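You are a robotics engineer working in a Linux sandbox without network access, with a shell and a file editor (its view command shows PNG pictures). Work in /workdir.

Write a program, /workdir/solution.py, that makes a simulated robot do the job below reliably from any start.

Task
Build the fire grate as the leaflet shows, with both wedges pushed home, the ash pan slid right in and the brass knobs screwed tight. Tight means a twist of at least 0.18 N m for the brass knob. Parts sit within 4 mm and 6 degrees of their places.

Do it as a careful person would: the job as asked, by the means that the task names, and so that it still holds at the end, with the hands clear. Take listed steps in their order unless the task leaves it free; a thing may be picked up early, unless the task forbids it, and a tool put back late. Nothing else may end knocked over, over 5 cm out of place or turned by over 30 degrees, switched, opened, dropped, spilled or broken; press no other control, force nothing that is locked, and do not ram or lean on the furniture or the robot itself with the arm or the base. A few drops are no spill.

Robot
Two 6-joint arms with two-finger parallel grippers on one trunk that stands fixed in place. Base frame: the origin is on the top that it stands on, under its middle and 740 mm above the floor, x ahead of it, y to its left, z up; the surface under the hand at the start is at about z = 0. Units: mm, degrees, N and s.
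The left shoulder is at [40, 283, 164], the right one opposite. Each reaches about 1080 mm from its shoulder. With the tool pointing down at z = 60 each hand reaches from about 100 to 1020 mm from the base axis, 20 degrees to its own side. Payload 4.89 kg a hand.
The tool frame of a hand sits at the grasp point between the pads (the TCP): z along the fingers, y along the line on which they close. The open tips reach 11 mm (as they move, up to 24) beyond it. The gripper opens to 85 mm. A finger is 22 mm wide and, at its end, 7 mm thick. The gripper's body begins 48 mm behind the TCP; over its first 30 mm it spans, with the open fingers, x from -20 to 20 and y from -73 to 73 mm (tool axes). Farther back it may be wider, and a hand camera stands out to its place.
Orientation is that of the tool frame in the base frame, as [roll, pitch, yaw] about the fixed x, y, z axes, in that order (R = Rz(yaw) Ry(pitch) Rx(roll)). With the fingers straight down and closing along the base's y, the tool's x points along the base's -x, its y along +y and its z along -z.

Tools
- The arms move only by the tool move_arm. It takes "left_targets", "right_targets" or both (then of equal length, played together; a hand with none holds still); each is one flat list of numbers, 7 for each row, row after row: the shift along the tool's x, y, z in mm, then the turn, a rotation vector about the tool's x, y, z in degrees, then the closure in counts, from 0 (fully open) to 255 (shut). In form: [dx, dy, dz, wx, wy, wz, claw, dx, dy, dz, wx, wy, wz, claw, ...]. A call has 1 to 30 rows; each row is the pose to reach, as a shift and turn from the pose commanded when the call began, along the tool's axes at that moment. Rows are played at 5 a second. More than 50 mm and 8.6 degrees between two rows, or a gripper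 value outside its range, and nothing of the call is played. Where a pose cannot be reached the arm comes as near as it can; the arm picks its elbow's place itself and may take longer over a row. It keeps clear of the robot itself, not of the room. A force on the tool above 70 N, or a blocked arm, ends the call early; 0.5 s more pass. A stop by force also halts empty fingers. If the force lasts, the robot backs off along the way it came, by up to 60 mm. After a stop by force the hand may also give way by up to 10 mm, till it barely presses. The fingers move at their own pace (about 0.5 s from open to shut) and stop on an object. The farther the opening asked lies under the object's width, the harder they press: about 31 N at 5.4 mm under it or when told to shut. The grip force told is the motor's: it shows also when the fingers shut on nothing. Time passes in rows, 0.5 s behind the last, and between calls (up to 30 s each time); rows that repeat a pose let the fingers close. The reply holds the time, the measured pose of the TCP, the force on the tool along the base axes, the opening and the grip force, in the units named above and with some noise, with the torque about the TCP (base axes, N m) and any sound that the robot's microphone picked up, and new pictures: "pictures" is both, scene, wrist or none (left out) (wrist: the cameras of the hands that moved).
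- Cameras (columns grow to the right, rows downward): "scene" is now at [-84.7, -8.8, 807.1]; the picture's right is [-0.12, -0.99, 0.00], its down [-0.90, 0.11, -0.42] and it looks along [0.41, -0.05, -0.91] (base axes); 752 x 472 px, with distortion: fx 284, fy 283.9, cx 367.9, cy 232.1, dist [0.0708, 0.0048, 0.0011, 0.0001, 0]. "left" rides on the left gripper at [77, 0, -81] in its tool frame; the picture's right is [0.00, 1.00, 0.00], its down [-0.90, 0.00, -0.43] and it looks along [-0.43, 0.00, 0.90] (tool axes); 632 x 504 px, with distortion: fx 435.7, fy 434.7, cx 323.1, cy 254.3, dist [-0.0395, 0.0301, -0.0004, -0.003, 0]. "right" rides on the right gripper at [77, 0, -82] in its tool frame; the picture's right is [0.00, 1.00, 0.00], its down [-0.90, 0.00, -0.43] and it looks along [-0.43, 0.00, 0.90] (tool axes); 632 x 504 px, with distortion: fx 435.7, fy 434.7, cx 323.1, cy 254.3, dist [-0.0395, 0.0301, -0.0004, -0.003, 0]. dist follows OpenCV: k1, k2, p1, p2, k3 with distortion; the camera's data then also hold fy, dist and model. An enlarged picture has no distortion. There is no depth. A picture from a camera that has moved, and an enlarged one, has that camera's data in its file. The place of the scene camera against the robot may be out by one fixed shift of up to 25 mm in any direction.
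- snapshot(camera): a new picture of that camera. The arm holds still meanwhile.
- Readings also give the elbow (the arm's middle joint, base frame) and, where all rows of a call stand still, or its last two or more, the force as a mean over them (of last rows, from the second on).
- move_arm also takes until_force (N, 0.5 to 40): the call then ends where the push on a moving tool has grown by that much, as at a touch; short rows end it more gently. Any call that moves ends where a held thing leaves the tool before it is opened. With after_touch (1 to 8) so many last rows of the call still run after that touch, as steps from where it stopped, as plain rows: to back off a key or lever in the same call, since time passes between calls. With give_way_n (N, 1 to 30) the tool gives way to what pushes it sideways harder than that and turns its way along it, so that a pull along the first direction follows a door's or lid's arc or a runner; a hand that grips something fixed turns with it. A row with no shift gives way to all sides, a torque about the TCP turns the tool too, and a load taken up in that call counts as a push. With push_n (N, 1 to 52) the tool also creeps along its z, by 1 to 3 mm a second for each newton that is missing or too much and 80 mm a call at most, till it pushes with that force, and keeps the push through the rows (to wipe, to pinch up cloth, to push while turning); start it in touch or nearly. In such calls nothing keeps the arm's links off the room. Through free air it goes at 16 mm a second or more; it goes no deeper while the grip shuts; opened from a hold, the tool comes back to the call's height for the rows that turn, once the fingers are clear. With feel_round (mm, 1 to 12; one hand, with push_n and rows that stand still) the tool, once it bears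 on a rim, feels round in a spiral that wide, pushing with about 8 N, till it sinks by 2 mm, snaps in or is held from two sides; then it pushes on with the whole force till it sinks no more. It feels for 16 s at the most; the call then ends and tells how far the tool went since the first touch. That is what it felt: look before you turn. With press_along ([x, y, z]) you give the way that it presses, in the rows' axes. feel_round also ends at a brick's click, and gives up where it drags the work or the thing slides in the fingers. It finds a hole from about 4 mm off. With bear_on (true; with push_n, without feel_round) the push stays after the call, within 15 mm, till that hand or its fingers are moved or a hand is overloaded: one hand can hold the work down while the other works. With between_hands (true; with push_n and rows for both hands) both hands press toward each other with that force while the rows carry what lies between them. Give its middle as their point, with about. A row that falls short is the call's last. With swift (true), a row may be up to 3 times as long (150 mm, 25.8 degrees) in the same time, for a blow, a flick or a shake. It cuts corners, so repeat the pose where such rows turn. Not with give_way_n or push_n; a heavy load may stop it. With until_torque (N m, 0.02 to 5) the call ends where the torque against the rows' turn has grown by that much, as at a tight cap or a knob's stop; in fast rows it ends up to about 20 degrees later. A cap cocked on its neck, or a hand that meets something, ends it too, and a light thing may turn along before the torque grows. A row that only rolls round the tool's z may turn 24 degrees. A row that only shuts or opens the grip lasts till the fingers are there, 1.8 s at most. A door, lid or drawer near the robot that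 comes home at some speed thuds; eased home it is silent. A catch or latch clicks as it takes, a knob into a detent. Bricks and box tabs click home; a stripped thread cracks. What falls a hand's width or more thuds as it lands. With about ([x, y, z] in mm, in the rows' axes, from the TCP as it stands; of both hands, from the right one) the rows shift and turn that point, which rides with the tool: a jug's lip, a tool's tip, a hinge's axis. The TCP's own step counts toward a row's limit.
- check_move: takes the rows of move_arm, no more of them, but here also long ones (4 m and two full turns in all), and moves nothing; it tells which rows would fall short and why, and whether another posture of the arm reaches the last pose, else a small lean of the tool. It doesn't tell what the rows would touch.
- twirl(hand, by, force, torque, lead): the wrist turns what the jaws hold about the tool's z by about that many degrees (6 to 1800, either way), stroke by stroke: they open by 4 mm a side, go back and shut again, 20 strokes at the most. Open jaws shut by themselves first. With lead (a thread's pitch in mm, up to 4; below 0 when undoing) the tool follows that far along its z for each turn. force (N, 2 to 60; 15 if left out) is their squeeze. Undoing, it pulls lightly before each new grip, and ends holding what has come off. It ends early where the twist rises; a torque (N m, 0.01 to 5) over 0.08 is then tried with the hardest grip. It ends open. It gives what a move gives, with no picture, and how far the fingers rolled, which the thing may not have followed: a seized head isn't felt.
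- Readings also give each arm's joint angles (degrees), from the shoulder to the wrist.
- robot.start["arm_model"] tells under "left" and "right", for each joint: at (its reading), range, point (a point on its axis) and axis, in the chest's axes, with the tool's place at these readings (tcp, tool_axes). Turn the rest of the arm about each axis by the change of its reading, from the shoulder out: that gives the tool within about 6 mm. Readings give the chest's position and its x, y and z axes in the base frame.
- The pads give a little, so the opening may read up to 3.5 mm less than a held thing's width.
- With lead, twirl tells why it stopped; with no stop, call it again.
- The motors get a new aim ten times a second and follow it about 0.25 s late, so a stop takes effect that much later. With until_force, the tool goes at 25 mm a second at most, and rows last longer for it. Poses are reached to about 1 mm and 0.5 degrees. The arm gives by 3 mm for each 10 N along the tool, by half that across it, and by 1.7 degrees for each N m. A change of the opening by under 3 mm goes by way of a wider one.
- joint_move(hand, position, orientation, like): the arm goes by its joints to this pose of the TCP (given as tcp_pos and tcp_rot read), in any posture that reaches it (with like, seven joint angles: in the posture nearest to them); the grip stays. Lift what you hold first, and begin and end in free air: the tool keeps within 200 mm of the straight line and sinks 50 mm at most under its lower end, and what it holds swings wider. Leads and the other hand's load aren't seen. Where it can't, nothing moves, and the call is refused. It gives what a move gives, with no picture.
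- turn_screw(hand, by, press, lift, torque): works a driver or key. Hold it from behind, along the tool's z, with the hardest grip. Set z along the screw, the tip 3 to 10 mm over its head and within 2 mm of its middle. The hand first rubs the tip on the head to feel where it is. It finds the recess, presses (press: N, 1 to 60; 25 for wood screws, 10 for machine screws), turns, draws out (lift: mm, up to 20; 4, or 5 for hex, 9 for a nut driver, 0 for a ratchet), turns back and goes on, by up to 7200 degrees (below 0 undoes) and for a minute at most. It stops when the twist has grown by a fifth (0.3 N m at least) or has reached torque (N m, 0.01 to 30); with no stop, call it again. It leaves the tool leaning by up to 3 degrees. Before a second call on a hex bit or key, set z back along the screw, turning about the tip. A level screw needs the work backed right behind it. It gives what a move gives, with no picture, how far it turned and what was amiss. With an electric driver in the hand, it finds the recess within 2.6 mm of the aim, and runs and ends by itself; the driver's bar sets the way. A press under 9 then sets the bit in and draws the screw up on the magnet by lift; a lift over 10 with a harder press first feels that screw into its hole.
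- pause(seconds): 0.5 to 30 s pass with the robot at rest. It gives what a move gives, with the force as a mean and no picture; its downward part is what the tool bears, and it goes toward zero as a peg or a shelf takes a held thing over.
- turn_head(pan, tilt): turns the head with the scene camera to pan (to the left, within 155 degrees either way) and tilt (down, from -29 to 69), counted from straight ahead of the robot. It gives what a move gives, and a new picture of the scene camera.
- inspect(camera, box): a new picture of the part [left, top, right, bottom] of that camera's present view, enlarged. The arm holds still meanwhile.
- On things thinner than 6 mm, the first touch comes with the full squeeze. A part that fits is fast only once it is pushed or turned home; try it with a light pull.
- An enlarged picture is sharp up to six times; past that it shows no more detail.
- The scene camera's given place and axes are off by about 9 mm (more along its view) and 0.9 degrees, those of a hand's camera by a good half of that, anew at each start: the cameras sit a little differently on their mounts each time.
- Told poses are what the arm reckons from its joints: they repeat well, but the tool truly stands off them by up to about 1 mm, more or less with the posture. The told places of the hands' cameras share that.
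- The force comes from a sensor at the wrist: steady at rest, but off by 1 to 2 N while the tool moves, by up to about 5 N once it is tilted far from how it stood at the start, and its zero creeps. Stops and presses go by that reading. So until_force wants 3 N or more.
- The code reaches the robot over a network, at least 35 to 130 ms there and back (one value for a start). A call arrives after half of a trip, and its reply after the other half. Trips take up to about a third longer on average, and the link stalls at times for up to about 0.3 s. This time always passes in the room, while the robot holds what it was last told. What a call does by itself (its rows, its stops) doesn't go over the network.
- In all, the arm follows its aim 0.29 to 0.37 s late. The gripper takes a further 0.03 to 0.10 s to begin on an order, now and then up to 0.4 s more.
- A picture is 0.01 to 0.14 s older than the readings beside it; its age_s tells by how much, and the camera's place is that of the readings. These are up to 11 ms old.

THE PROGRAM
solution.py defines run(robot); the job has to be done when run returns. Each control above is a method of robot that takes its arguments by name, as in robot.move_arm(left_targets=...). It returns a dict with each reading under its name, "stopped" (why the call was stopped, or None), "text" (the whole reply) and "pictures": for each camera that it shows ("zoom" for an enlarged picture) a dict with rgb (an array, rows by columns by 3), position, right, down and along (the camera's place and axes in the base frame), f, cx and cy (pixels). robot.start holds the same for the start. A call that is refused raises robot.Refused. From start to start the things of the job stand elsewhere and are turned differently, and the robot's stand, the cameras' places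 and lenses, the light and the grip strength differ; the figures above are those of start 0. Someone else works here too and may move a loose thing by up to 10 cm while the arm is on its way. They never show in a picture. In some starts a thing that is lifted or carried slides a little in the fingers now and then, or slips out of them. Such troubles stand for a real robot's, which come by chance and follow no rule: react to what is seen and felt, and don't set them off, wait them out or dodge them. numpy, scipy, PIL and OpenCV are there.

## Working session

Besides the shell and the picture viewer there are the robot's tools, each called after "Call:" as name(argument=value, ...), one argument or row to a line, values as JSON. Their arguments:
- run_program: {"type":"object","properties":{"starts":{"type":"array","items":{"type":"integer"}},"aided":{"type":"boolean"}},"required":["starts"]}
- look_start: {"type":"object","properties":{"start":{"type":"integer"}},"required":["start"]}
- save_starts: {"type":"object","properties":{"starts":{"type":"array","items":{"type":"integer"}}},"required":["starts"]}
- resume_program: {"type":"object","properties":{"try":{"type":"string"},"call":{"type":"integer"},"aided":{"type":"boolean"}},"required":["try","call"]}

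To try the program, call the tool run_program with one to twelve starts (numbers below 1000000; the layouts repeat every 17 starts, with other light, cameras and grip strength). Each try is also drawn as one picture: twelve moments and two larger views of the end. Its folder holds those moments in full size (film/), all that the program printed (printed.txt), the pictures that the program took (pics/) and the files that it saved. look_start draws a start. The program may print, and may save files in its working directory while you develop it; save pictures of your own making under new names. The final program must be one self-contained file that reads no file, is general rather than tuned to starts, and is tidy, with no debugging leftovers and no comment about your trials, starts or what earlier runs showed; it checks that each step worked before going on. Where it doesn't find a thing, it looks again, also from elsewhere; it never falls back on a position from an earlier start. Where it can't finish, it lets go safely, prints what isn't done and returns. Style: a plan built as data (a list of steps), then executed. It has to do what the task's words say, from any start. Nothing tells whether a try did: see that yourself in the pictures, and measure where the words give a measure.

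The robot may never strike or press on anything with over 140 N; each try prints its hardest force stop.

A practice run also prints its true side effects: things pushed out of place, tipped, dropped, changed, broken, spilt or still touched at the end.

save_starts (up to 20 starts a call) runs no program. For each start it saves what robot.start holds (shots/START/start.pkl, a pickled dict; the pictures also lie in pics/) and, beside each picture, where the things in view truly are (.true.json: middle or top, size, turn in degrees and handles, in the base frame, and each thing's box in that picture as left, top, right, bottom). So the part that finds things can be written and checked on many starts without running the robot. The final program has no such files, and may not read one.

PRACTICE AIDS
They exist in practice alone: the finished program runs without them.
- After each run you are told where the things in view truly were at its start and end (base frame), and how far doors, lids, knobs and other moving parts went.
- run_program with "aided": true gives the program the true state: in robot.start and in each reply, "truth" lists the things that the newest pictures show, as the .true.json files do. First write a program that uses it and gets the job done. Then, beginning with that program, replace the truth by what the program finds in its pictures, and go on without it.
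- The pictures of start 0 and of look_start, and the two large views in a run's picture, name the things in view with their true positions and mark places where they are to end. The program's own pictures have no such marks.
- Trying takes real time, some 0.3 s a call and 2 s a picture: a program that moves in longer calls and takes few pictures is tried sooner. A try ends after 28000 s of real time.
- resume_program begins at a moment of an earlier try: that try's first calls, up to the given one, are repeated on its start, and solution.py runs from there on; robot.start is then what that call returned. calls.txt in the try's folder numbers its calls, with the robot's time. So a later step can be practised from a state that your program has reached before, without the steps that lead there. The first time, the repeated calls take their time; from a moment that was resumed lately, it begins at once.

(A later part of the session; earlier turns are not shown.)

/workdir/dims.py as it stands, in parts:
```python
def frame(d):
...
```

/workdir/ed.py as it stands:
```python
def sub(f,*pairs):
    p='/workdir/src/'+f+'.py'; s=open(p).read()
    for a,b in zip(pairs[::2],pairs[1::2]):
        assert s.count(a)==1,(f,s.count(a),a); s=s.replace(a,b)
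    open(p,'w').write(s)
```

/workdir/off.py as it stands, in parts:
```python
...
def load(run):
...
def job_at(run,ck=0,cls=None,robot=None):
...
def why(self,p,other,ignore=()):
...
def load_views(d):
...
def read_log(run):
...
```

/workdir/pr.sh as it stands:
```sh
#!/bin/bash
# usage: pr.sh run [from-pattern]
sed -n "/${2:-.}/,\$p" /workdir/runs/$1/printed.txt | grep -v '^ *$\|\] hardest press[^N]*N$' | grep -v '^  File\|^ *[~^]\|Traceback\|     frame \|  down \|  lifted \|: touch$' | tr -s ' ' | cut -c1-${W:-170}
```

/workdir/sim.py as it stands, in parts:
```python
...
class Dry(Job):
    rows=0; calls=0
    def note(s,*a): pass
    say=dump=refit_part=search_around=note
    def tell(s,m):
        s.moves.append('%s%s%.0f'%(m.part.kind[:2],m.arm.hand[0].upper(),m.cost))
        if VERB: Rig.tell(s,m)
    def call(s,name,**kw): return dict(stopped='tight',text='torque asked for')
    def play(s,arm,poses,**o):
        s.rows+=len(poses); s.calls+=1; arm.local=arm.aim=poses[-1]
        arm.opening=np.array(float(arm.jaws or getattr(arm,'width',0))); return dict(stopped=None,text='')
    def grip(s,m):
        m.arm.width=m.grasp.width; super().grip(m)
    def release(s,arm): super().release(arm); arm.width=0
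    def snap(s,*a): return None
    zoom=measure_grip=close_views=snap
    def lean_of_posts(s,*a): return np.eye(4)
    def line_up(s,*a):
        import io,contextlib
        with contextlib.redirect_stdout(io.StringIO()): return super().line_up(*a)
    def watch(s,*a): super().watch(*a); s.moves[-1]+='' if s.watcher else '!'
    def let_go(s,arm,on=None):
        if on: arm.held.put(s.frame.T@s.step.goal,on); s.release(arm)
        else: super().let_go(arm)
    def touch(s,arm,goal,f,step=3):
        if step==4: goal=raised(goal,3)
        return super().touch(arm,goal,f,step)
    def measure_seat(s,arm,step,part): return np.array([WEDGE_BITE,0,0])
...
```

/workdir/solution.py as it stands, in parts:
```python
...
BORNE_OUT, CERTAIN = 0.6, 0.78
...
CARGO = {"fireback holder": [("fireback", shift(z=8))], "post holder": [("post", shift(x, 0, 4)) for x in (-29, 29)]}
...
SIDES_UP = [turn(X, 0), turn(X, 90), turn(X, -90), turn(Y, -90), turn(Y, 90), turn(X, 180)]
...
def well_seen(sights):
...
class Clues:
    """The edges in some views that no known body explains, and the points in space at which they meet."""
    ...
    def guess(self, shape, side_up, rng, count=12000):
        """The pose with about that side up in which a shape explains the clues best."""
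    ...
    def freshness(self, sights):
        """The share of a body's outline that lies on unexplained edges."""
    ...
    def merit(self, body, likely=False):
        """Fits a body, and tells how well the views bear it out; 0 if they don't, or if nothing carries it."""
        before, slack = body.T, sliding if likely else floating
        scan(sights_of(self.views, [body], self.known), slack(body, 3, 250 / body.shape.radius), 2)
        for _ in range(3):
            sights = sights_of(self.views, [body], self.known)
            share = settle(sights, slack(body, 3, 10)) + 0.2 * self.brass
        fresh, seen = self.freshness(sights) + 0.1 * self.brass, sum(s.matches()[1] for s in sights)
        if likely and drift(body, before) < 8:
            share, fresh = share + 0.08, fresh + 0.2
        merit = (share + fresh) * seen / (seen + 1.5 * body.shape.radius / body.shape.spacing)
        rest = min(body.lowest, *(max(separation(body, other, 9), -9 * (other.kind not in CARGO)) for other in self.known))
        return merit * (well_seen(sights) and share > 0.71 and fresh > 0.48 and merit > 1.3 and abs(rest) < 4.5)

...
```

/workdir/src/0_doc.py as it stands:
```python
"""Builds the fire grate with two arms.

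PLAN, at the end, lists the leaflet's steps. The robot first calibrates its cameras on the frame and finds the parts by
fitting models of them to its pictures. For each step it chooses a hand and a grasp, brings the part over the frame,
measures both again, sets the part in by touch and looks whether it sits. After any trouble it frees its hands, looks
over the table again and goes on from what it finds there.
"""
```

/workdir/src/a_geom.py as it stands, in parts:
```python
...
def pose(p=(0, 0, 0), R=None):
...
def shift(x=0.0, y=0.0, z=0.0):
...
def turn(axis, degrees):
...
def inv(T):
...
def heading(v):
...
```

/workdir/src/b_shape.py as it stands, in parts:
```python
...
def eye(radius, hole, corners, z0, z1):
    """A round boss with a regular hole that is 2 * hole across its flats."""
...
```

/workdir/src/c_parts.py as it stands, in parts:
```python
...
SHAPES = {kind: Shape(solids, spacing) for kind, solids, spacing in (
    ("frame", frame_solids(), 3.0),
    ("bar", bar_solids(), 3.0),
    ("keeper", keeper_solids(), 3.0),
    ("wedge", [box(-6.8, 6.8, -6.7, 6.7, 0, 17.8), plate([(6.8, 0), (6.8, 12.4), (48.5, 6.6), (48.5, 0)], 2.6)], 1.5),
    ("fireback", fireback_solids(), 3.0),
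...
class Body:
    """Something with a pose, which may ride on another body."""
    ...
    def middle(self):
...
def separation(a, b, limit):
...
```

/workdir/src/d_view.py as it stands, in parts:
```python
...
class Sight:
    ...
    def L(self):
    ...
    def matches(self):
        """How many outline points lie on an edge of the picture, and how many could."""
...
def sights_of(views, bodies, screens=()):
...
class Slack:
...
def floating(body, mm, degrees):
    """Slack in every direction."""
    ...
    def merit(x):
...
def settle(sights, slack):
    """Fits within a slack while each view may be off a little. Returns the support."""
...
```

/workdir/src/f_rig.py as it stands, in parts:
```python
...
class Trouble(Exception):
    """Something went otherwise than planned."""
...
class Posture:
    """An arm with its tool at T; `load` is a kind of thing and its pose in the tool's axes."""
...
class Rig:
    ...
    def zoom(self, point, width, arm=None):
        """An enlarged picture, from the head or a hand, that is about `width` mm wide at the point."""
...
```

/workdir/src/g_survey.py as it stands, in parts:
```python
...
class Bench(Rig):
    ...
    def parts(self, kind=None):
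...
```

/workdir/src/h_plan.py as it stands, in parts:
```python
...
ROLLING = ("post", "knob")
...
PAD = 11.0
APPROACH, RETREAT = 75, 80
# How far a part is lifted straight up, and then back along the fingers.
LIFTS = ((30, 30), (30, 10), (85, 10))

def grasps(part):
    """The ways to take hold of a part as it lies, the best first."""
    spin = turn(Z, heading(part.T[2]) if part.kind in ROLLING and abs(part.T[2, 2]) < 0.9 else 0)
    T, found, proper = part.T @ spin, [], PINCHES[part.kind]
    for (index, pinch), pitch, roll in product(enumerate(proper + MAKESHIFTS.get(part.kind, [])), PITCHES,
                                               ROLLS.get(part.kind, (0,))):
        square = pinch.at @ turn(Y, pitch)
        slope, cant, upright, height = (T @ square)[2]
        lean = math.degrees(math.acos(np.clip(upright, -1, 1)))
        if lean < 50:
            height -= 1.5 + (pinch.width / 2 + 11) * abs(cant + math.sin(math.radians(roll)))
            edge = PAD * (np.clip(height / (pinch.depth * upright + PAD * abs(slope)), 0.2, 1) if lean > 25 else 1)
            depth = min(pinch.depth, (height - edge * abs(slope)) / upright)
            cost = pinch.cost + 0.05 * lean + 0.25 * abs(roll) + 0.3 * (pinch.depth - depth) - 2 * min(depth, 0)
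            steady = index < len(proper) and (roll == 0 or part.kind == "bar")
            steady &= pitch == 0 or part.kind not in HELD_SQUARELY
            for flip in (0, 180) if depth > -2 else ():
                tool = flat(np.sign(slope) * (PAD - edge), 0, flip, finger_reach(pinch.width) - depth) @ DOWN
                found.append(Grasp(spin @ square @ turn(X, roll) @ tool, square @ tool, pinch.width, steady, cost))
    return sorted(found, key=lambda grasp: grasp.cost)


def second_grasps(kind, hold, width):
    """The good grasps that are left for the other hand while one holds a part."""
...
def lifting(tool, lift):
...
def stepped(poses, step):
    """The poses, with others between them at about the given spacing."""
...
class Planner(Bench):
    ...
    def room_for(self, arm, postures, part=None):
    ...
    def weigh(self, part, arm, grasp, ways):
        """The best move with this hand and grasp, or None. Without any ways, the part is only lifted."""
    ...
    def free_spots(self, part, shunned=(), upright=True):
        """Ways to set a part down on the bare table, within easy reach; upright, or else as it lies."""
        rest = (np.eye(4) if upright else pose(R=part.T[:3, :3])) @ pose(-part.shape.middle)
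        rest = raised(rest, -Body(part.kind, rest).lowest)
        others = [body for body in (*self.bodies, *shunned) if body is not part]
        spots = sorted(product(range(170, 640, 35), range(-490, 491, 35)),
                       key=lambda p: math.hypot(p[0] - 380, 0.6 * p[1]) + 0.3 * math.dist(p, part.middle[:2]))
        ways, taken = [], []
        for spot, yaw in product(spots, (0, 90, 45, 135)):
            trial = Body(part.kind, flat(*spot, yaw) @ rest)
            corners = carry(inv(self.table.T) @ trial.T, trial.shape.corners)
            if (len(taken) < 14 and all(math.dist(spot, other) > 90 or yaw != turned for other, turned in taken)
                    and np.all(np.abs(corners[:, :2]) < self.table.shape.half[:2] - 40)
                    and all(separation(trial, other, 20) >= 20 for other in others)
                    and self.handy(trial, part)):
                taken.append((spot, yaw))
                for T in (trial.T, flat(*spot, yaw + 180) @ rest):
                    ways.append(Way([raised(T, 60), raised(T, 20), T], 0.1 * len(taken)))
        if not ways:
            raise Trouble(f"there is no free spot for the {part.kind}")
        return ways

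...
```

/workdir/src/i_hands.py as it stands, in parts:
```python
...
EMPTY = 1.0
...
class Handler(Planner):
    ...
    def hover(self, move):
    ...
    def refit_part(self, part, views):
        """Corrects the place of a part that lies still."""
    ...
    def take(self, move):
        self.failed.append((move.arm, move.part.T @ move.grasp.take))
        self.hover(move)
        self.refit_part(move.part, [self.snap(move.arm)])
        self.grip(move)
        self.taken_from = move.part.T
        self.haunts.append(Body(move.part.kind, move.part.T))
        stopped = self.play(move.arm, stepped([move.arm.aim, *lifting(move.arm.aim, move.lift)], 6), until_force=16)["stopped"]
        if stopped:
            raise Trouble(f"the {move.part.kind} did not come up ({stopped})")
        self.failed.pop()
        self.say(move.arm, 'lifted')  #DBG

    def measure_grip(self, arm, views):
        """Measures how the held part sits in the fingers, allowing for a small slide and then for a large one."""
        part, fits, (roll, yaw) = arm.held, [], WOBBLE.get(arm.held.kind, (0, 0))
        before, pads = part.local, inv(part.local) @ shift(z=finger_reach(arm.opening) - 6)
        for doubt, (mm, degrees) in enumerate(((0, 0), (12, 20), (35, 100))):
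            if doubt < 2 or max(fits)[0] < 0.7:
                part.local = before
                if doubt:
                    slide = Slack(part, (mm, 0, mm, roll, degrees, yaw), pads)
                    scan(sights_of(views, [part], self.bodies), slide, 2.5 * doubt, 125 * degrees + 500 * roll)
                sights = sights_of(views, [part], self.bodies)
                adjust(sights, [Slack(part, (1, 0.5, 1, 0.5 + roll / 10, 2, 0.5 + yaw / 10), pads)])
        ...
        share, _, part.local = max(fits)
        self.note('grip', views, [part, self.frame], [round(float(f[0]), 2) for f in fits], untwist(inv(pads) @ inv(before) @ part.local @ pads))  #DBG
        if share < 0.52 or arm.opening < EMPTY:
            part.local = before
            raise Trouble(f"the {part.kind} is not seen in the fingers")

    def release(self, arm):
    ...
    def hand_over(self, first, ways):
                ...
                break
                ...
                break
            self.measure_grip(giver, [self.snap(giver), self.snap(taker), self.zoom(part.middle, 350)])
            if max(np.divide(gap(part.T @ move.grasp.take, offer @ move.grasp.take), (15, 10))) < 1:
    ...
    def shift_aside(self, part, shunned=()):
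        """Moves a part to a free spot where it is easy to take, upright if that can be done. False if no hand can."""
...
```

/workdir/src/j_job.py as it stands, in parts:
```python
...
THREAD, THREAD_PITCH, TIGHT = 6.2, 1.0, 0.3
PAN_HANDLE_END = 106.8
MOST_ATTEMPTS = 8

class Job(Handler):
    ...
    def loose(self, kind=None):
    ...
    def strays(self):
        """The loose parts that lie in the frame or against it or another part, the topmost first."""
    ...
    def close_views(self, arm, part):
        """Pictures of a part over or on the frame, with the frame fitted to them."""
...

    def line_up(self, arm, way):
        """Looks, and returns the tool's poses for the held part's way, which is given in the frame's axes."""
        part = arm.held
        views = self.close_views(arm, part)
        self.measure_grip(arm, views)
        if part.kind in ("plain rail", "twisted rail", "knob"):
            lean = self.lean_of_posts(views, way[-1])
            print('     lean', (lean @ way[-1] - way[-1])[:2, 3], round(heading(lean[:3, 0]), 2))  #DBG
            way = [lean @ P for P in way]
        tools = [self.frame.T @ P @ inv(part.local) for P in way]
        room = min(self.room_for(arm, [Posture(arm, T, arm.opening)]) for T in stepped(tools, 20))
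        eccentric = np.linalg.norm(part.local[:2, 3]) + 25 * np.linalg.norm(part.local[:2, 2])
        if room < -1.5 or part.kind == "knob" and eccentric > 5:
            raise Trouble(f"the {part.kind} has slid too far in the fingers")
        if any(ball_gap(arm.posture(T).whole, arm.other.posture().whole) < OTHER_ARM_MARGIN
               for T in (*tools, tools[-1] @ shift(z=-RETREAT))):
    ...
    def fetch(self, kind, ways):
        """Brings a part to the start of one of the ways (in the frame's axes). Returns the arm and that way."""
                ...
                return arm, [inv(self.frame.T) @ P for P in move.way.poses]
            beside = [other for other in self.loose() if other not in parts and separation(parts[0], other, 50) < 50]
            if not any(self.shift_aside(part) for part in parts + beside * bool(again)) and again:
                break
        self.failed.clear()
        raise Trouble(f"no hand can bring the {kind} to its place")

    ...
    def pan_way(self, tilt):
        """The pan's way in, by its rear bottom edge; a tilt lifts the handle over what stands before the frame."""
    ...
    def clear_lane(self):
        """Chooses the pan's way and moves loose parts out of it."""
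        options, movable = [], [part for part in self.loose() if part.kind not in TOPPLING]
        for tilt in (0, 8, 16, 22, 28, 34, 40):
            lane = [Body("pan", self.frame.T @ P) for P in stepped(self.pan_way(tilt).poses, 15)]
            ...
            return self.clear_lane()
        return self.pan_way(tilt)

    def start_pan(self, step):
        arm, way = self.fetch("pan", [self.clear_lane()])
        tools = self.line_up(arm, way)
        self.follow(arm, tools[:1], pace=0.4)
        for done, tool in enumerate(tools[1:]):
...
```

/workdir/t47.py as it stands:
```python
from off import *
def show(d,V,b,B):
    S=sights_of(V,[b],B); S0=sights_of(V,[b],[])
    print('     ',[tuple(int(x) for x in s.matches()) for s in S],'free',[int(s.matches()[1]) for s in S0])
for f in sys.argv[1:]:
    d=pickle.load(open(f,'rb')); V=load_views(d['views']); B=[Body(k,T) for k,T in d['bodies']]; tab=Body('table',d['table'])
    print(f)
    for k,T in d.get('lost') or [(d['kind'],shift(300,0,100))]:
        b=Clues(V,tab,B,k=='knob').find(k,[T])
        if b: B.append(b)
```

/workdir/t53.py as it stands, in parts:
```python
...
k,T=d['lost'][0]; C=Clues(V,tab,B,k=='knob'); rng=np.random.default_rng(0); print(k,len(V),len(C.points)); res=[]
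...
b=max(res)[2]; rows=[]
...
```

View /workdir/v/a.png

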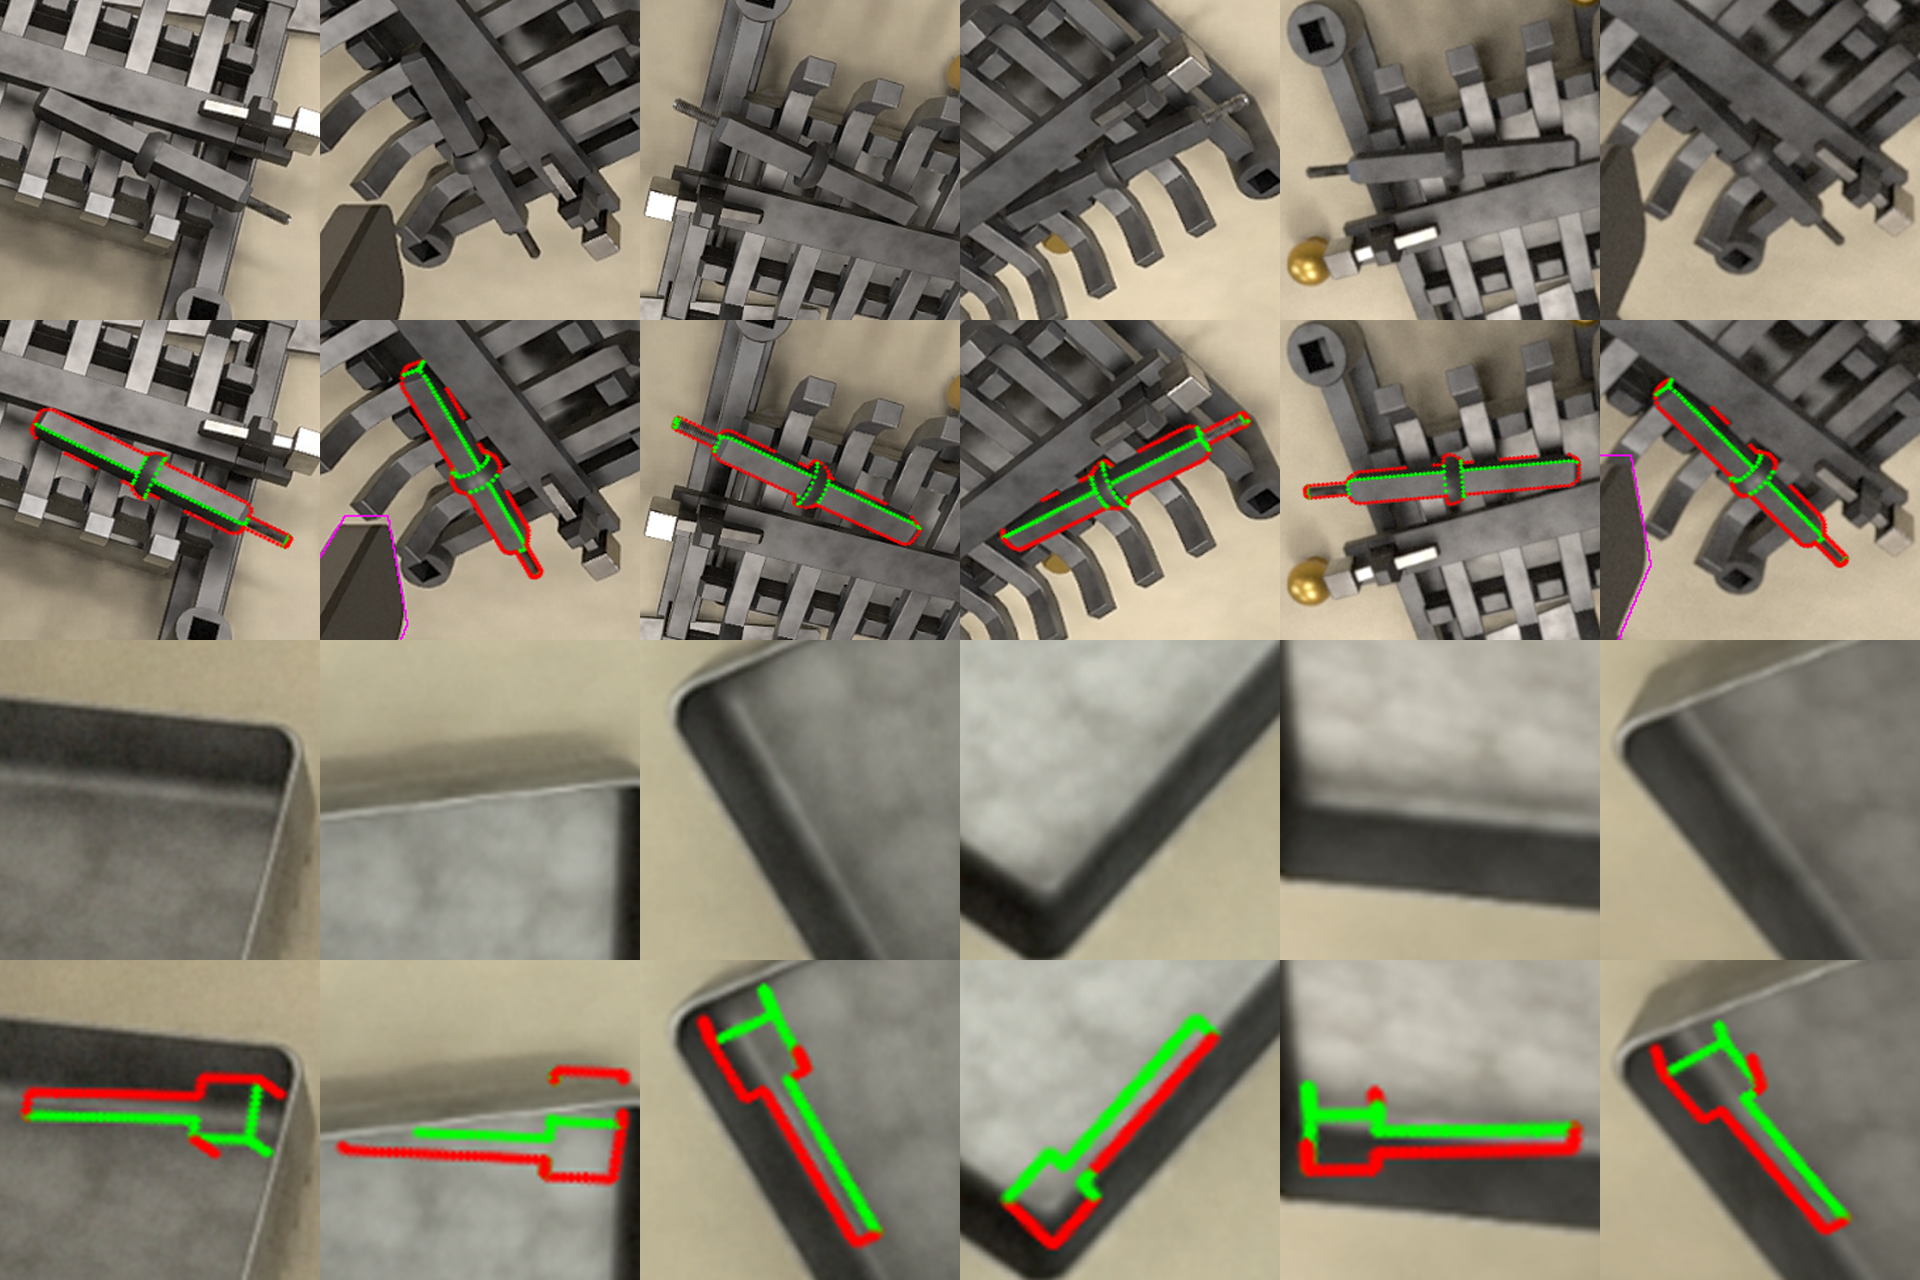

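```bash
cd /workdir && ls runs/019_start15/ck13* runs/019_start9/ck13*; for s in 9 15 22 7; do sed -n '/CK 13/,/CK 14 /p' runs/019_start$s/printed.txt | grep 'move\|grip \|Trouble\|seat\|stop\|lifted' | tr -s ' ' | tail -8| cut -c1-130; echo; done; cat > t56.py <<'E'
from sim import *
for run,ck in (('019_start9','13_446'),('019_start15','13_891')):
    job=job_at(run,ck,Dry); arm=[a for a in job.arms if a.held][0]; p=arm.held
    print(run,arm.hand,arm.T[:3,3],arm.T[:3,2],'pan',p.T[2,:3])
    for tilt in (0,8):
      tools=[job.frame.T@P@inv(p.local) for P in job.pan_way(tilt).poses]
      print([why(job,Posture(arm,T,arm.opening),arm.other.base) for T in tools],tools[-1][:3,2])
job=job_at('019_start19','16_645',Dry); p=job.loose('post')[0]; print(p.middle,p.T[2,:3],[(b.kind,round(separation(p,b,9),1)) for b in job.bodies if separation(p,b,9)<4])
C=Counter()
for g in grasps(p):
    if g.cost<7:
      arm=job.arms[1]; w=min((why(job,Posture(arm,p.T@g.take@shift(z=-b),g.width+5),arm.other.base,[p]) for b in (0,25,75)),key=lambda s:-99 if s=='reach' else float(s.split(':')[1]))
      C[w,bool(job.weigh(p,arm,g,[])),any(second_grasps('post',g.hold,g.width))]+=1
print(C)
E
python3 t56.py;  python3 t53.py $(ls runs/019_start7/search02* | head -1)
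```

```text
runs/019_start15/ck13.pkl
runs/019_start15/ck13_891.pkl
runs/019_start9/ck13.pkl
runs/019_start9/ck13_418.pkl
runs/019_start9/ck13_446.pkl
 move pan [622. 496. 0.] left at [ 0. -73.3 28.6] z [ 0. 0. -1.] open 36 cost 1.0
 lifted 440 F [ 0.4 0.1 -5.3] M [-17. -19. -2.] w 14.0
 grip 446 [0.4, 0.75] [ 0.1 0.3 -0.4 0. 11.6 0.3]
Trouble: the pan has slid too far in the fingers
 move pan [229. 43. 0.] left at [ 0. -73.3 28.6] z [ 0. 0. -1.] open 36 cost 2.0
 lifted 476 F [ 0.4 0.1 -5. ] M [ 1. 34. 1.] w 14.0
 grip 481 [0.28, 0.7, 0.66] [ 0.2 -0.2 1. 0.2 -7.9 0. ]
 seat 494 [0.54, 0.58] [ 0.2 -46.5 -0. -0. 0. -0.6]

 move pan [581. 404. 0.] left at [ 0. -73.3 28.6] z [ 0. 0. -1.] open 36 cost 1.0
 lifted 886 F [-0.8 2.2 -4.9] M [-27. 19. -2.] w 14.0
 grip 891 [0.27, 0.78] [-0.1 0.4 0.1 -0. 11.3 0.1]
Trouble: the pan has slid too far in the fingers
 move pan [253. 42. 0.] left at [ 0. -73.3 28.6] z [ 0. 0. -1.] open 36 cost 1.6
 lifted 917 F [-0.6 2.7 -5.1] M [-37. 19. -3.] w 14.0
 grip 922 [0.24, 0.75] [-0.9 -0.5 0.9 -0. -9.4 0.1]
 seat 935 [0.61, 0.74] [ 0.7 -46.7 -0. -0. 0. -0.7]

 move pan [548. 365. 0.] left at [ 0. -73.3 28.6] z [ 0. 0. -1.] open 36 cost 1.2
 lifted 390 F [ 0. -0.1 -5. ] M [ -5. -29. -1.] w 14.1
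 grip 396 [0.45, 0.77] [ 0.3 0.5 0.5 -0. 9.3 0.3]
 seat 409 [0.78, 0.86] [ 0.1 -46.9 -0. 0. -0. 0.1]

 move pan [521. 294. 0.] left at [ 0. -73.3 28.6] z [ 0. 0. -1.] open 36 cost 1.1
 lifted 674 F [ 1.1 -0.3 -6.3] M [ 9. 50. -2.] w 13.9
 grip 679 [0.3, 0.77] [ 0.3 0.1 0.3 0. 10.5 0.2]
 seat 692 [0.83, 0.89] [ 0.4 -50.2 0. 0. -0. -0.1]

019_start9 left [163.9  44.9 105. ] [ 0. -0. -1.] pan [ 0.  -0.2  1. ]
['mast0:30', 'mast0:-2', 'mast0:-2', 'mast0:-2', 'mast0:11', 'mast0:30', 'bar11:18'] [ 0.2 -0.  -1. ]
['mast0:30', 'mast0:29', 'mast0:12', 'mast0:11', 'mast0:30', 'mast0:30', 'bar11:18'] [ 0.2 -0.  -1. ]
019_start15 left [189.4  38.7 107.9] [-0. -0. -1.] pan [ 0.  -0.2  1. ]
['mast0:30', 'mast0:-3', 'mast0:17', 'mast0:16', 'mast0:30', 'mast0:30', 'bar11:18'] [ 0.2  0.  -1. ]
['mast0:30', 'mast0:30', 'mast0:30', 'mast0:30', 'mast0:30', 'mast0:30', 'bar11:18'] [ 0.2  0.  -1. ]
[370.5 -26.2  62.9] [-1. -0.  0.] [('frame', np.float64(1.0)), ('bar', np.float64(-0.6)), ('bar', np.float64(-0.6)), ('bar', np.float64(-0.6)), ('keeper', np.float64(2.3)), ('post', np.float64(-0.8))]
Counter({('keeper18:-4', False, True): 17, ('bar12:-3', False, False): 12, ('keeper18:-5', False, True): 12, ('bar12:-4', False, False): 8, ('frame2:-5', False, False): 8, ('keeper18:8', True, False): 8, ('frame2:-3', False, False): 6, ('bar13:-4', False, True): 6, ('bar13:-3', False, True): 6, ('bar12:-5', False, False): 6, ('keeper18:-2', False, False): 4, ('keeper18:-5', False, False): 4, ('frame2:-11', False, False): 4, ('bar12:-7', False, False): 4, ('reach', False, False): 4, ('bar12:-2', False, False): 3, ('keeper18:-3', False, False): 3, ('keeper18:-2', False, True): 2, ('wedge20:-10', False, False): 2, ('keeper18:-3', False, True): 2, ('wedge20:-4', False, False): 2, ('frame2:-9', False, False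): 2, ('bar10:-5', False, True): 2, ('frame2:6', True, False): 2, ('frame2:-12', False, False): 2, ('bar12:-8', False, False): 2, ('frame2:1', False, False): 2, ('wedge20:-16', False, False): 2, ('bar13:-10', False, False): 2, ('frame2:-8', False, False): 2, ('keeper18:-4', False, False): 2, ('bar10:-3', False, True): 2, ('bar13:-4', False, False): 1, ('keeper18:-7', False, False): 1, ('frame2:-9', False, True): 1, ('wedge20:-6', False, False): 1, ('keeper18:-9', False, False): 1})
wedge 6 1815
[ 444.2 -108.2   68.4] [0.2 0.3 0.9] -163 m 0.00 share 0.70 fresh 0.43 seen 568 rest -1.7
[ 444.  -107.7   67.8] [ 0.2 -0.1  1. ] -159 m 0.00 share 0.85 fresh 0.41 seen 585 rest -0.9
[ 445.8 -110.1   62.5] [ 0.1 -0.4 -0.9] -158 m 0.00 share 0.67 fresh 0.36 seen 563 rest -3.0
[ 465.1 -105.1   69.5] [ 0.8 -0.6  0.2] 167 m 0.00 share 0.60 fresh 0.32 seen 342 rest -3.3
[ 442.7 -112.7   50.9] [-0.5 -0.2 -0.8] -155 m 0.00 share 0.56 fresh 0.42 seen 298 rest -4.6
[ 444.3 -108.8   67.5] [-0.3 -0.3 -0.9] -152 m 0.00 share 0.59 fresh 0.35 seen 616 rest 0.3
```

```bash
cd /workdir && cat > t59.py <<'E'
from off import *
NAMES={'bar':'grate bar','keeper':'flat keeper','wedge':'bright wedge','post':'front post','plain rail':'plain rail','twisted rail':'twisted rail','fireback':'arched fireback','knob':'brass knob','pan':'ash pan'}
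F=[f for f in sorted(glob.glob('runs/01[5-9]*/search*.pkl'))]; out=[]; logs={}
for f in F[int(sys.argv[1])::2]:
    d=pickle.load(open(f,'rb'))
    kinds={k for k,T in d.get('lost',[])}-{'pan'}
    if not kinds: continue
    run=f.split('/')[1]; n=int(f[-8:-4]); L=logs.get(run) or logs.setdefault(run,read_log(run))
    tr=[t for m in range(n-20,n+20) if m in L for t in L[m][2].get('truth') or []]
    V=load_views(d['views']); B=[Body(k,T) for k,T in d['bodies']]; tab=Body('table',d['table'])
    for k in kinds:
        C=Clues(V,tab,B,k=='knob'); rng=np.random.default_rng(0)
        for su in SIDES_UP*2:
            if not C.weights.any(): break
            b=Body(k,C.guess(SHAPES[k],su,rng)); m=C.merit(b); s=sights_of(V,[b],B); share=settle(s,floating(b,3,10)); seen=sum(x.matches()[1] for x in s)
            rest=min(b.lowest,*(max(separation(b,o,9),-9*(o.kind not in CARGO)) for o in B))
            e=min([math.dist(b.middle,t['centre']) for t in tr if t['name']==NAMES[k]],default=999)
            if share>0.66 and well_seen(s) and abs(rest)<4.5: print(run[4:],n,k,b.middle.round(),'m %.2f share %.2f fresh %.2f sf %.2f err %d'%(m,share,C.freshness(s),seen/(seen+1.5*b.shape.radius/b.shape.spacing),e),flush=True)
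E
(OMP_NUM_THREADS=1 timeout 560 python3 t59.py 0 > v/l1.txt 2>&1 &  OMP_NUM_THREADS=1 timeout 560 python3 t59.py 1 > v/l2.txt 2>&1; wait); cat v/l1.txt v/l2.txt | tr -s ' ' > v/st.txt; wc -l v/st.txt; echo FAR; awk '$NF>15' v/st.txt | grep -v knob | awk '{k=$1 $2 $3; s=$(NF-6)+$(NF-4)/2; if(s>b[k]){b[k]=s; l[k]=$0}} END{for(k in l) print l[k]}' | sort -k3,3 | head -40; echo NEAR;  awk '$NF<=15' v/st.txt | awk '{k=$1 $2 $3; s=$(NF-6)+$(NF-4)/2; if(s>b[k]){b[k]=s; l[k]=$0}} END{for(k in l) if(b[k]<1.25) print l[k]}' | sort -k3,3
```

```text
563 v/st.txt
FAR
start0 559 fireback [365. 11. 2.] m 0.00 share 0.94 fresh 0.72 sf 0.68 err 354
start0 650 fireback [347. 23. 39.] m 0.00 share 0.79 fresh 0.44 sf 0.88 err 369
start14 482 fireback [424. 42. 6.] m 0.00 share 0.81 fresh 0.55 sf 0.85 err 315
start3 581 fireback [475. -27. 9.] m 0.00 share 0.84 fresh 0.63 sf 0.88 err 83
start3 647 fireback [314. -21. 118.] m 0.00 share 0.69 fresh 0.31 sf 0.93 err 195
start19 610 post [374. -5. 64.] m 0.00 share 0.72 fresh 0.38 sf 0.95 err 21
start25 1361 post [ 522. -264. 27.] m 0.00 share 0.70 fresh 0.18 sf 0.90 err 97
start9 534 post [ 453. -347. 72.] m 1.37 share 0.81 fresh 0.66 sf 0.93 err 21
start29 544 twisted rail [ 140. -197. 8.] m 0.00 share 0.69 fresh 0.67 sf 0.95 err 19
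NEAR
start22 360 fireback [ 493. -120. 45.] m 1.41 share 0.95 fresh 0.54 sf 0.95 err 1
start9 371 fireback [ 523. -220. 74.] m 1.46 share 0.92 fresh 0.63 sf 0.94 err 1
start19 610 post [370. -26. 63.] m 1.32 share 0.88 fresh 0.53 sf 0.94 err 1
start22 450 post [ 420. -315. 64.] m 1.45 share 0.93 fresh 0.63 sf 0.93 err 0
start7 262 wedge [ 444. -108. 68.] m 0.00 share 0.85 fresh 0.41 sf 0.95 err 0
start7 338 wedge [ 444. -108. 68.] m 0.00 share 0.83 fresh 0.41 sf 0.95 err 0
start7 474 wedge [ 444. -108. 68.] m 0.00 share 0.85 fresh 0.42 sf 0.95 err 0
start7 550 wedge [ 445. -108. 66.] m 0.00 share 0.74 fresh 0.35 sf 0.95 err 2
```

```bash
cd /workdir && cat > t56.py <<'E'
from sim import *
job=job_at('019_start19','16_645',Dry); job.moves=[]; p=job.loose('post')[0]; print([s.kind for s in job.strays()])
W=job.free_spots(p,(),upright=False); print(len(W))
for g in grasps(p):
    for arm in job.arms:
        m=job.weigh(p,arm,g,[])
        if m and g.cost<5: print(arm.hand,g.hold[:3,3],g.take[:3,2],bool(job.weigh(p,arm,g,W)))
print(job.shift_aside(p),job.moves)
E
python3 t56.py; ./pr.sh 019_start19 'CK 15 ' | grep -v '@\|^ \['| head -20
```

```text
['post']
28
left [ 19.6   0.  121. ] [ 1.  0. -0.] False
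right [ 19.6   0.  121. ] [ 1.  0. -0.] False
left [ 19.6   0.  121. ] [ 1.  0. -0.] False
right [ 19.6   0.  121. ] [ 1.  0. -0.] False
left [ 18.9   0.  126.1] [ 1.   0.  -0.3] False
right [ 18.9   0.  126.1] [ 1.   0.  -0.3] False
left [ 18.9   0.  126.1] [ 1.   0.  -0.3] False
right [ 18.9   0.  126.1] [ 1.   0.  -0.3] False
left [ 18.9   0.  115.9] [1.  0.  0.3] False
right [ 18.9   0.  115.9] [1.  0.  0.3] False
left [ 18.9   0.  115.9] [1.  0.  0.3] False
right [ 18.9   0.  115.9] [1.  0.  0.3] False
False []
CK 15 left post call 583 t 1168.8 cpu 84
 move post [ 445. -365. 4.] right at [ 0. 0. 98.6] z [ 0. 0. -1.] open 33.6 cost 1.8
 look 586 0.9 [-0.6 -0.1 0. 0. 0. 0.3]
Trouble: DEV drop at [451.2 -33.9 233.5]
CK 15_593 left post call 593 t 1193.2 cpu 87
 found post 1.34 [370.5 -26.2 62.9] [-1. -0. 0.]
 move post [ 445. -307. 4.] right at [ 0. 0. 98.6] z [ 0. 0. -1.] open 33.6 cost 1.8
 look 612 0.9 [-0.9 -0.4 0. 0. 0. -0.8]
 grip 621 [0.96, 0.91] [0.4 0. 0.1 0.2 0.3 0.3]
 in 624 [-0. 0.1 0.1 0. -0.2 0.2] F [-0.4 0. 4.7] M [-23. 9. 0.] w 12.0
 seat 630 [0.92, 1.0] [ 0.1 0.3 0. 0. 0. 89.9]
CK 16 right post call 631 t 1278.4 cpu 97
Trouble: no hand can bring the post to its place
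CK 16_631 right post call 631 t 1278.4 cpu 136
Trouble: no hand can bring the post to its place
CK 16_645 right post call 645 t 1343.5 cpu 177
Trouble: no hand can bring the post to its place
CK 16_660 right post call 660 t 1408.8 cpu 212
Trouble: no hand can bring the post to its place
CK 16_673 right post call 673 t 1469.6 cpu 243
```

```bash
cd /workdir && python3 - <<'E'
from ed import sub
sub('e_find','''        merit = (share + fresh) * seen / (seen + 1.5 * body.shape.radius / body.shape.spacing)
''','''        merit = (2 * share + fresh) * (seen / (seen + 1.5 * body.shape.radius / body.shape.spacing)) ** 2
''','share > 0.71 and fresh > 0.48 and merit > 1.3','share > 0.74 and fresh > 0.38 and merit > 1.86')
sub('h_plan','''def grasps(part):
    """The ways to take hold of a part as it lies, the best first."""
    spin = turn(Z, heading(part.T[2]) if part.kind in ROLLING and abs(part.T[2, 2]) < 0.9 else 0)
''','''def squaring(part):
    """The turn about its own axis that closing fingers give to a part that can roll."""
    return turn(Z, heading(part.T[2]) if part.kind in ROLLING and abs(part.T[2, 2]) < 0.9 else 0)


def grasps(part):
    """The ways to take hold of a part as it lies, the best first."""
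    spin = squaring(part)
''','pose(R=part.T[:3, :3])) @','pose(R=part.T[:3, :3]) @ squaring(part)) @',
'''        others = [body for body in (*self.bodies, *shunned) if body is not part]
''','''        berths = {**{body: 20 for body in self.bodies if body is not part}, **dict.fromkeys(shunned, ELBOW_ROOM)}
''','all(separation(trial, other, 20) >= 20 for other in others)','all(separation(trial, other, mm) >= mm for other, mm in berths.items())',
'APPROACH, RETREAT = 75, 80\n','APPROACH, RETREAT, ELBOW_ROOM = 75, 80, 50\n')
sub('j_job','''            beside = [other for other in self.loose() if other not in parts and separation(parts[0], other, 50) < 50]
            if not any(self.shift_aside(part) for part in parts + beside * bool(again)) and again:
                break
''','''            beside = [other for other in self.loose()
                      if other not in parts and separation(parts[0], other, ELBOW_ROOM) < ELBOW_ROOM - 5]
            if not any(map(self.shift_aside, parts)) and again and not any(self.shift_aside(b, parts) for b in beside):
                break
''','''    def line_up(self, arm, way):
        """Looks, and returns the tool's poses for the held part's way, which is given in the frame's axes."""
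        part = arm.held
        views = self.close_views(arm, part)
        self.measure_grip(arm, views)
        if part.kind in ("plain rail", "twisted rail", "knob"):
            lean = self.lean_of_posts(views, way[-1])
            print('     lean', (lean @ way[-1] - way[-1])[:2, 3], round(heading(lean[:3, 0]), 2))  #DBG
            way = [lean @ P for P in way]
        tools = [self.frame.T @ P @ inv(part.local) for P in way]
        room = min(self.room_for(arm, [Posture(arm, T, arm.opening)]) for T in stepped(tools, 20))
        eccentric = np.linalg.norm(part.local[:2, 3]) + 25 * np.linalg.norm(part.local[:2, 2])
        if room < -1.5 or part.kind == "knob" and eccentric > 5:
            raise Trouble(f"the {part.kind} has slid too far in the fingers")
''','''    def line_up(self, arm, *ways):
        """Looks, and returns the tool's poses for the first of the held part's ways (in the frame's axes) with room."""
        part, lean = arm.held, np.eye(4)
        views = self.close_views(arm, part)
        self.check_grip(arm, views)
        if part.kind in ("plain rail", "twisted rail", "knob"):
            lean = self.lean_of_posts(views, ways[0][-1])
            print('     lean', (lean @ ways[0][-1] - ways[0][-1])[:2, 3], round(heading(lean[:3, 0]), 2))  #DBG
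        eccentric = np.linalg.norm(part.local[:2, 3]) + 25 * np.linalg.norm(part.local[:2, 2])
        for way in ways if part.kind != "knob" or eccentric < 5 else ():
            tools = [self.frame.T @ lean @ P @ inv(part.local) for P in way]
            if min(self.room_for(arm, [Posture(arm, T, arm.opening)]) for T in stepped(tools, 20)) > -1.5:
                break
        else:
            raise Trouble(f"the {part.kind} has slid too far in the fingers")
''','''        """Chooses the pan's way and moves loose parts out of it."""''','''        """Chooses the tilt for the pan's way, and moves loose parts out of that way."""''',
'for tilt in (0, 8, 16, 22, 28, 34, 40):','for tilt in PAN_TILTS:','PAN_HANDLE_END = 106.8\n','PAN_HANDLE_END, PAN_TILTS = 106.8, (0, 8, 16, 22, 28, 34, 40)\n',
'''        return self.pan_way(tilt)

''','''        return tilt

''','''        arm, way = self.fetch("pan", [self.clear_lane()])
        tools = self.line_up(arm, way)
''','''        least = self.clear_lane()
        arm, _ = self.fetch("pan", [self.pan_way(least)])
        tools = self.line_up(arm, *(self.pan_way(tilt).poses for tilt in PAN_TILTS if tilt >= least))
''')
sub('i_hands','''        """Measures how the held part sits in the fingers, allowing for a small slide and then for a large one."""
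''','''        """Measures how the held part sits in the fingers, allowing for a slide. False if it is not seen there."""
''','''        if share < 0.52 or arm.opening < EMPTY:
            part.local = before
            raise Trouble(f"the {part.kind} is not seen in the fingers")
''','''        if share < least:
            part.local = before
        return share >= least

    def check_grip(self, arm, views):
        if arm.opening < EMPTY or not self.measure_grip(arm, views, 0.52):
            raise Trouble(f"the {arm.held.kind} is not seen in the fingers")
''','def measure_grip(self, arm, views):','def measure_grip(self, arm, views, least):','self.measure_grip(giver, [','self.check_grip(giver, [',
'''        self.failed.append((move.arm, move.part.T @ move.grasp.take))
        self.hover(move)
        self.refit_part(move.part, [self.snap(move.arm)])
        self.grip(move)
        self.taken_from = move.part.T
        self.haunts.append(Body(move.part.kind, move.part.T))
        stopped = self.play(move.arm, stepped([move.arm.aim, *lifting(move.arm.aim, move.lift)], 6), until_force=16)["stopped"]
        if stopped:
            raise Trouble(f"the {move.part.kind} did not come up ({stopped})")
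        self.failed.pop()
        self.say(move.arm, 'lifted')  #DBG
''','''        """Grips and lifts a part, and looks whether one that is held far from its middle has sagged."""
        part, arm, grasp = move[:3]
        self.failed.append((arm, part.T @ grasp.take))
        self.hover(move)
        self.refit_part(part, [self.snap(arm)])
        self.grip(move)
        self.taken_from = part.T
        self.haunts.append(Body(part.kind, part.T))
        stopped = self.play(arm, stepped([arm.aim, *lifting(arm.aim, move.lift)], 6), until_force=16)["stopped"]
        if stopped:
            raise Trouble(f"the {part.kind} did not come up ({stopped})")
        self.failed.pop()
        self.say(arm, 'lifted')  #DBG
        if math.dist(part.middle[:2], arm.T[:2, 3]) > 42:
            self.measure_grip(arm, [self.snap(arm), self.zoom(part.middle, 450)], BORNE_OUT)
''')
E
sed -i 's/zoom=measure_grip=close_views=snap/zoom=measure_grip=check_grip=close_views=snap/' sim.py; python3 t56.py | tail -1; python3 t47.py runs/019_start7/search0262.pkl runs/019_start7/search0550.pkl runs/015_start3/search0581.pkl runs/019_start27/search0562.pkl; (OMP_NUM_THREADS=1 timeout 500 python3 stress.py 1000 17 post knob > v/l1.txt 2>&1 &  OMP_NUM_THREADS=1 timeout 500 python3 stress.py 1000 17 wedge bar pan > v/l2.txt 2>&1; wait); cat v/l1.txt v/l2.txt | cut -d' ' -f1 | sort | uniq -c;  grep -h FAIL v/l1.txt v/l2.txt | tr -s ' ' | cut -c1-170
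```

```text
True ['poR6']
runs/019_start7/search0262.pkl
   found wedge 1.91 [ 444.  -107.7   67.8] [ 0.2 -0.1  1. ]
runs/019_start7/search0550.pkl
   found wedge 1.88 [ 444.  -107.7   67.8] [ 0.2 -0.1  1. ]
runs/015_start3/search0581.pkl
   found fireback 2.05 [507.9 -21.8  86.3] [-0.  0.  1.]
runs/019_start27/search0562.pkl
   found knob 2.37 [ 458.2 -112.9   17.9] [-0.  0.  1.]
   found bar 2.5 [404.8  39.4  63.4] [ 0. -0.  1.]
   found bar 2.42 [403.    8.4  63.4] [ 0. -0.  1.]
     17 bar
     17 knob
     17 pan
     17 post
     17 wedge
knob 1008 12 [523. 8.] up [ 0. 0.9 -0.5] 15s rows 0 FAIL no hand can bring the knob to its place @lower/fetch
wedge 1009 4 [ 349. -259.] up [0. 1. 0.] 1s rows 67 weR2 weL2 FAIL the wedge cannot be passed to the other hand @fetch/pick_up/hand_over
wedge 1016 9 [ 415. -103.] up [0. 1. 0.] 15s rows 143 knL1 weR14 weL3 FAIL the wedge cannot be passed to the other hand @fetch/pick_up/hand_over
pan 1016 9 [616. 442.] up [0. 0. 1.] 5s rows 78 twR4 FAIL no hand can bring the pan to its place @fetch
```

```bash
cd /workdir; ls; wc -l src/*.py; cat mk.sh fin.sh simall.sh
```

```text
ba.py
cal.pkl
dims.py
ed.py
fin.sh
fitdims.py
layouts.txt
meas.py
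mk.sh
mont.py
mount12.pkl
off.py
old
pics
pr.sh
probe_pts.pkl
replay.py
runs
shots
sim.py
simall.sh
solution.py
src
start0
stress.py
t.py
t40.py
t41.py
t42.py
t43.py
t44.py
t45.py
t46.py
t47.py
t48.py
t49.py
t50.py
t51.py
t52.py
t53.py
t54.py
t55.py
t56.py
t57.py
t58.py
t59.py
t_find.py
tile.py
tr.sh
v
     7 src/0_doc.py
   143 src/a_geom.py
   101 src/b_shape.py
   136 src/c_parts.py
   284 src/d_view.py
   269 src/e_find.py
   282 src/f_rig.py
   185 src/g_survey.py
   240 src/h_plan.py
   187 src/i_hands.py
   390 src/j_job.py
    26 src/x1.py
    13 src/x10.py
    47 src/x2.py
    32 src/x3.py
    31 src/x4.py
    32 src/x5.py
    10 src/x6.py
    23 src/x7.py
    22 src/x8.py
    13 src/x9.py
    80 src/x_explore_base.py
    74 src/x_old_view.py
    69 src/y_dev.py
  2696 total
#!/bin/bash
# usage: mk.sh [checkpoint|-] [last step] [extra file]
cd /workdir; R=None; [ -n "$1" ] && [ "$1" != - ] && R="'/workdir/$1'"
(cat src/[a-w]_*.py src/y_dev.py $3; echo "RESUME, LAST = $R, ${2:-99}") > solution.py; python3 -c "exec(open('solution.py').read())"
#!/bin/bash
# builds the clean solution
cd /workdir; (cat src/0_doc.py; cat src/[a-w]_*.py | grep -v '#DBG') > solution.py; python3 -c "exec(open('solution.py').read())"; wc solution.py
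#!/bin/bash
cd /workdir; (OMP_NUM_THREADS=1 python3 sim.py $(head -8 layouts.txt) > v/l1.txt 2>&1 &  OMP_NUM_THREADS=1 python3 sim.py $(tail -9 layouts.txt) > v/l2.txt 2>&1; wait); cat v/l1.txt v/l2.txt
```

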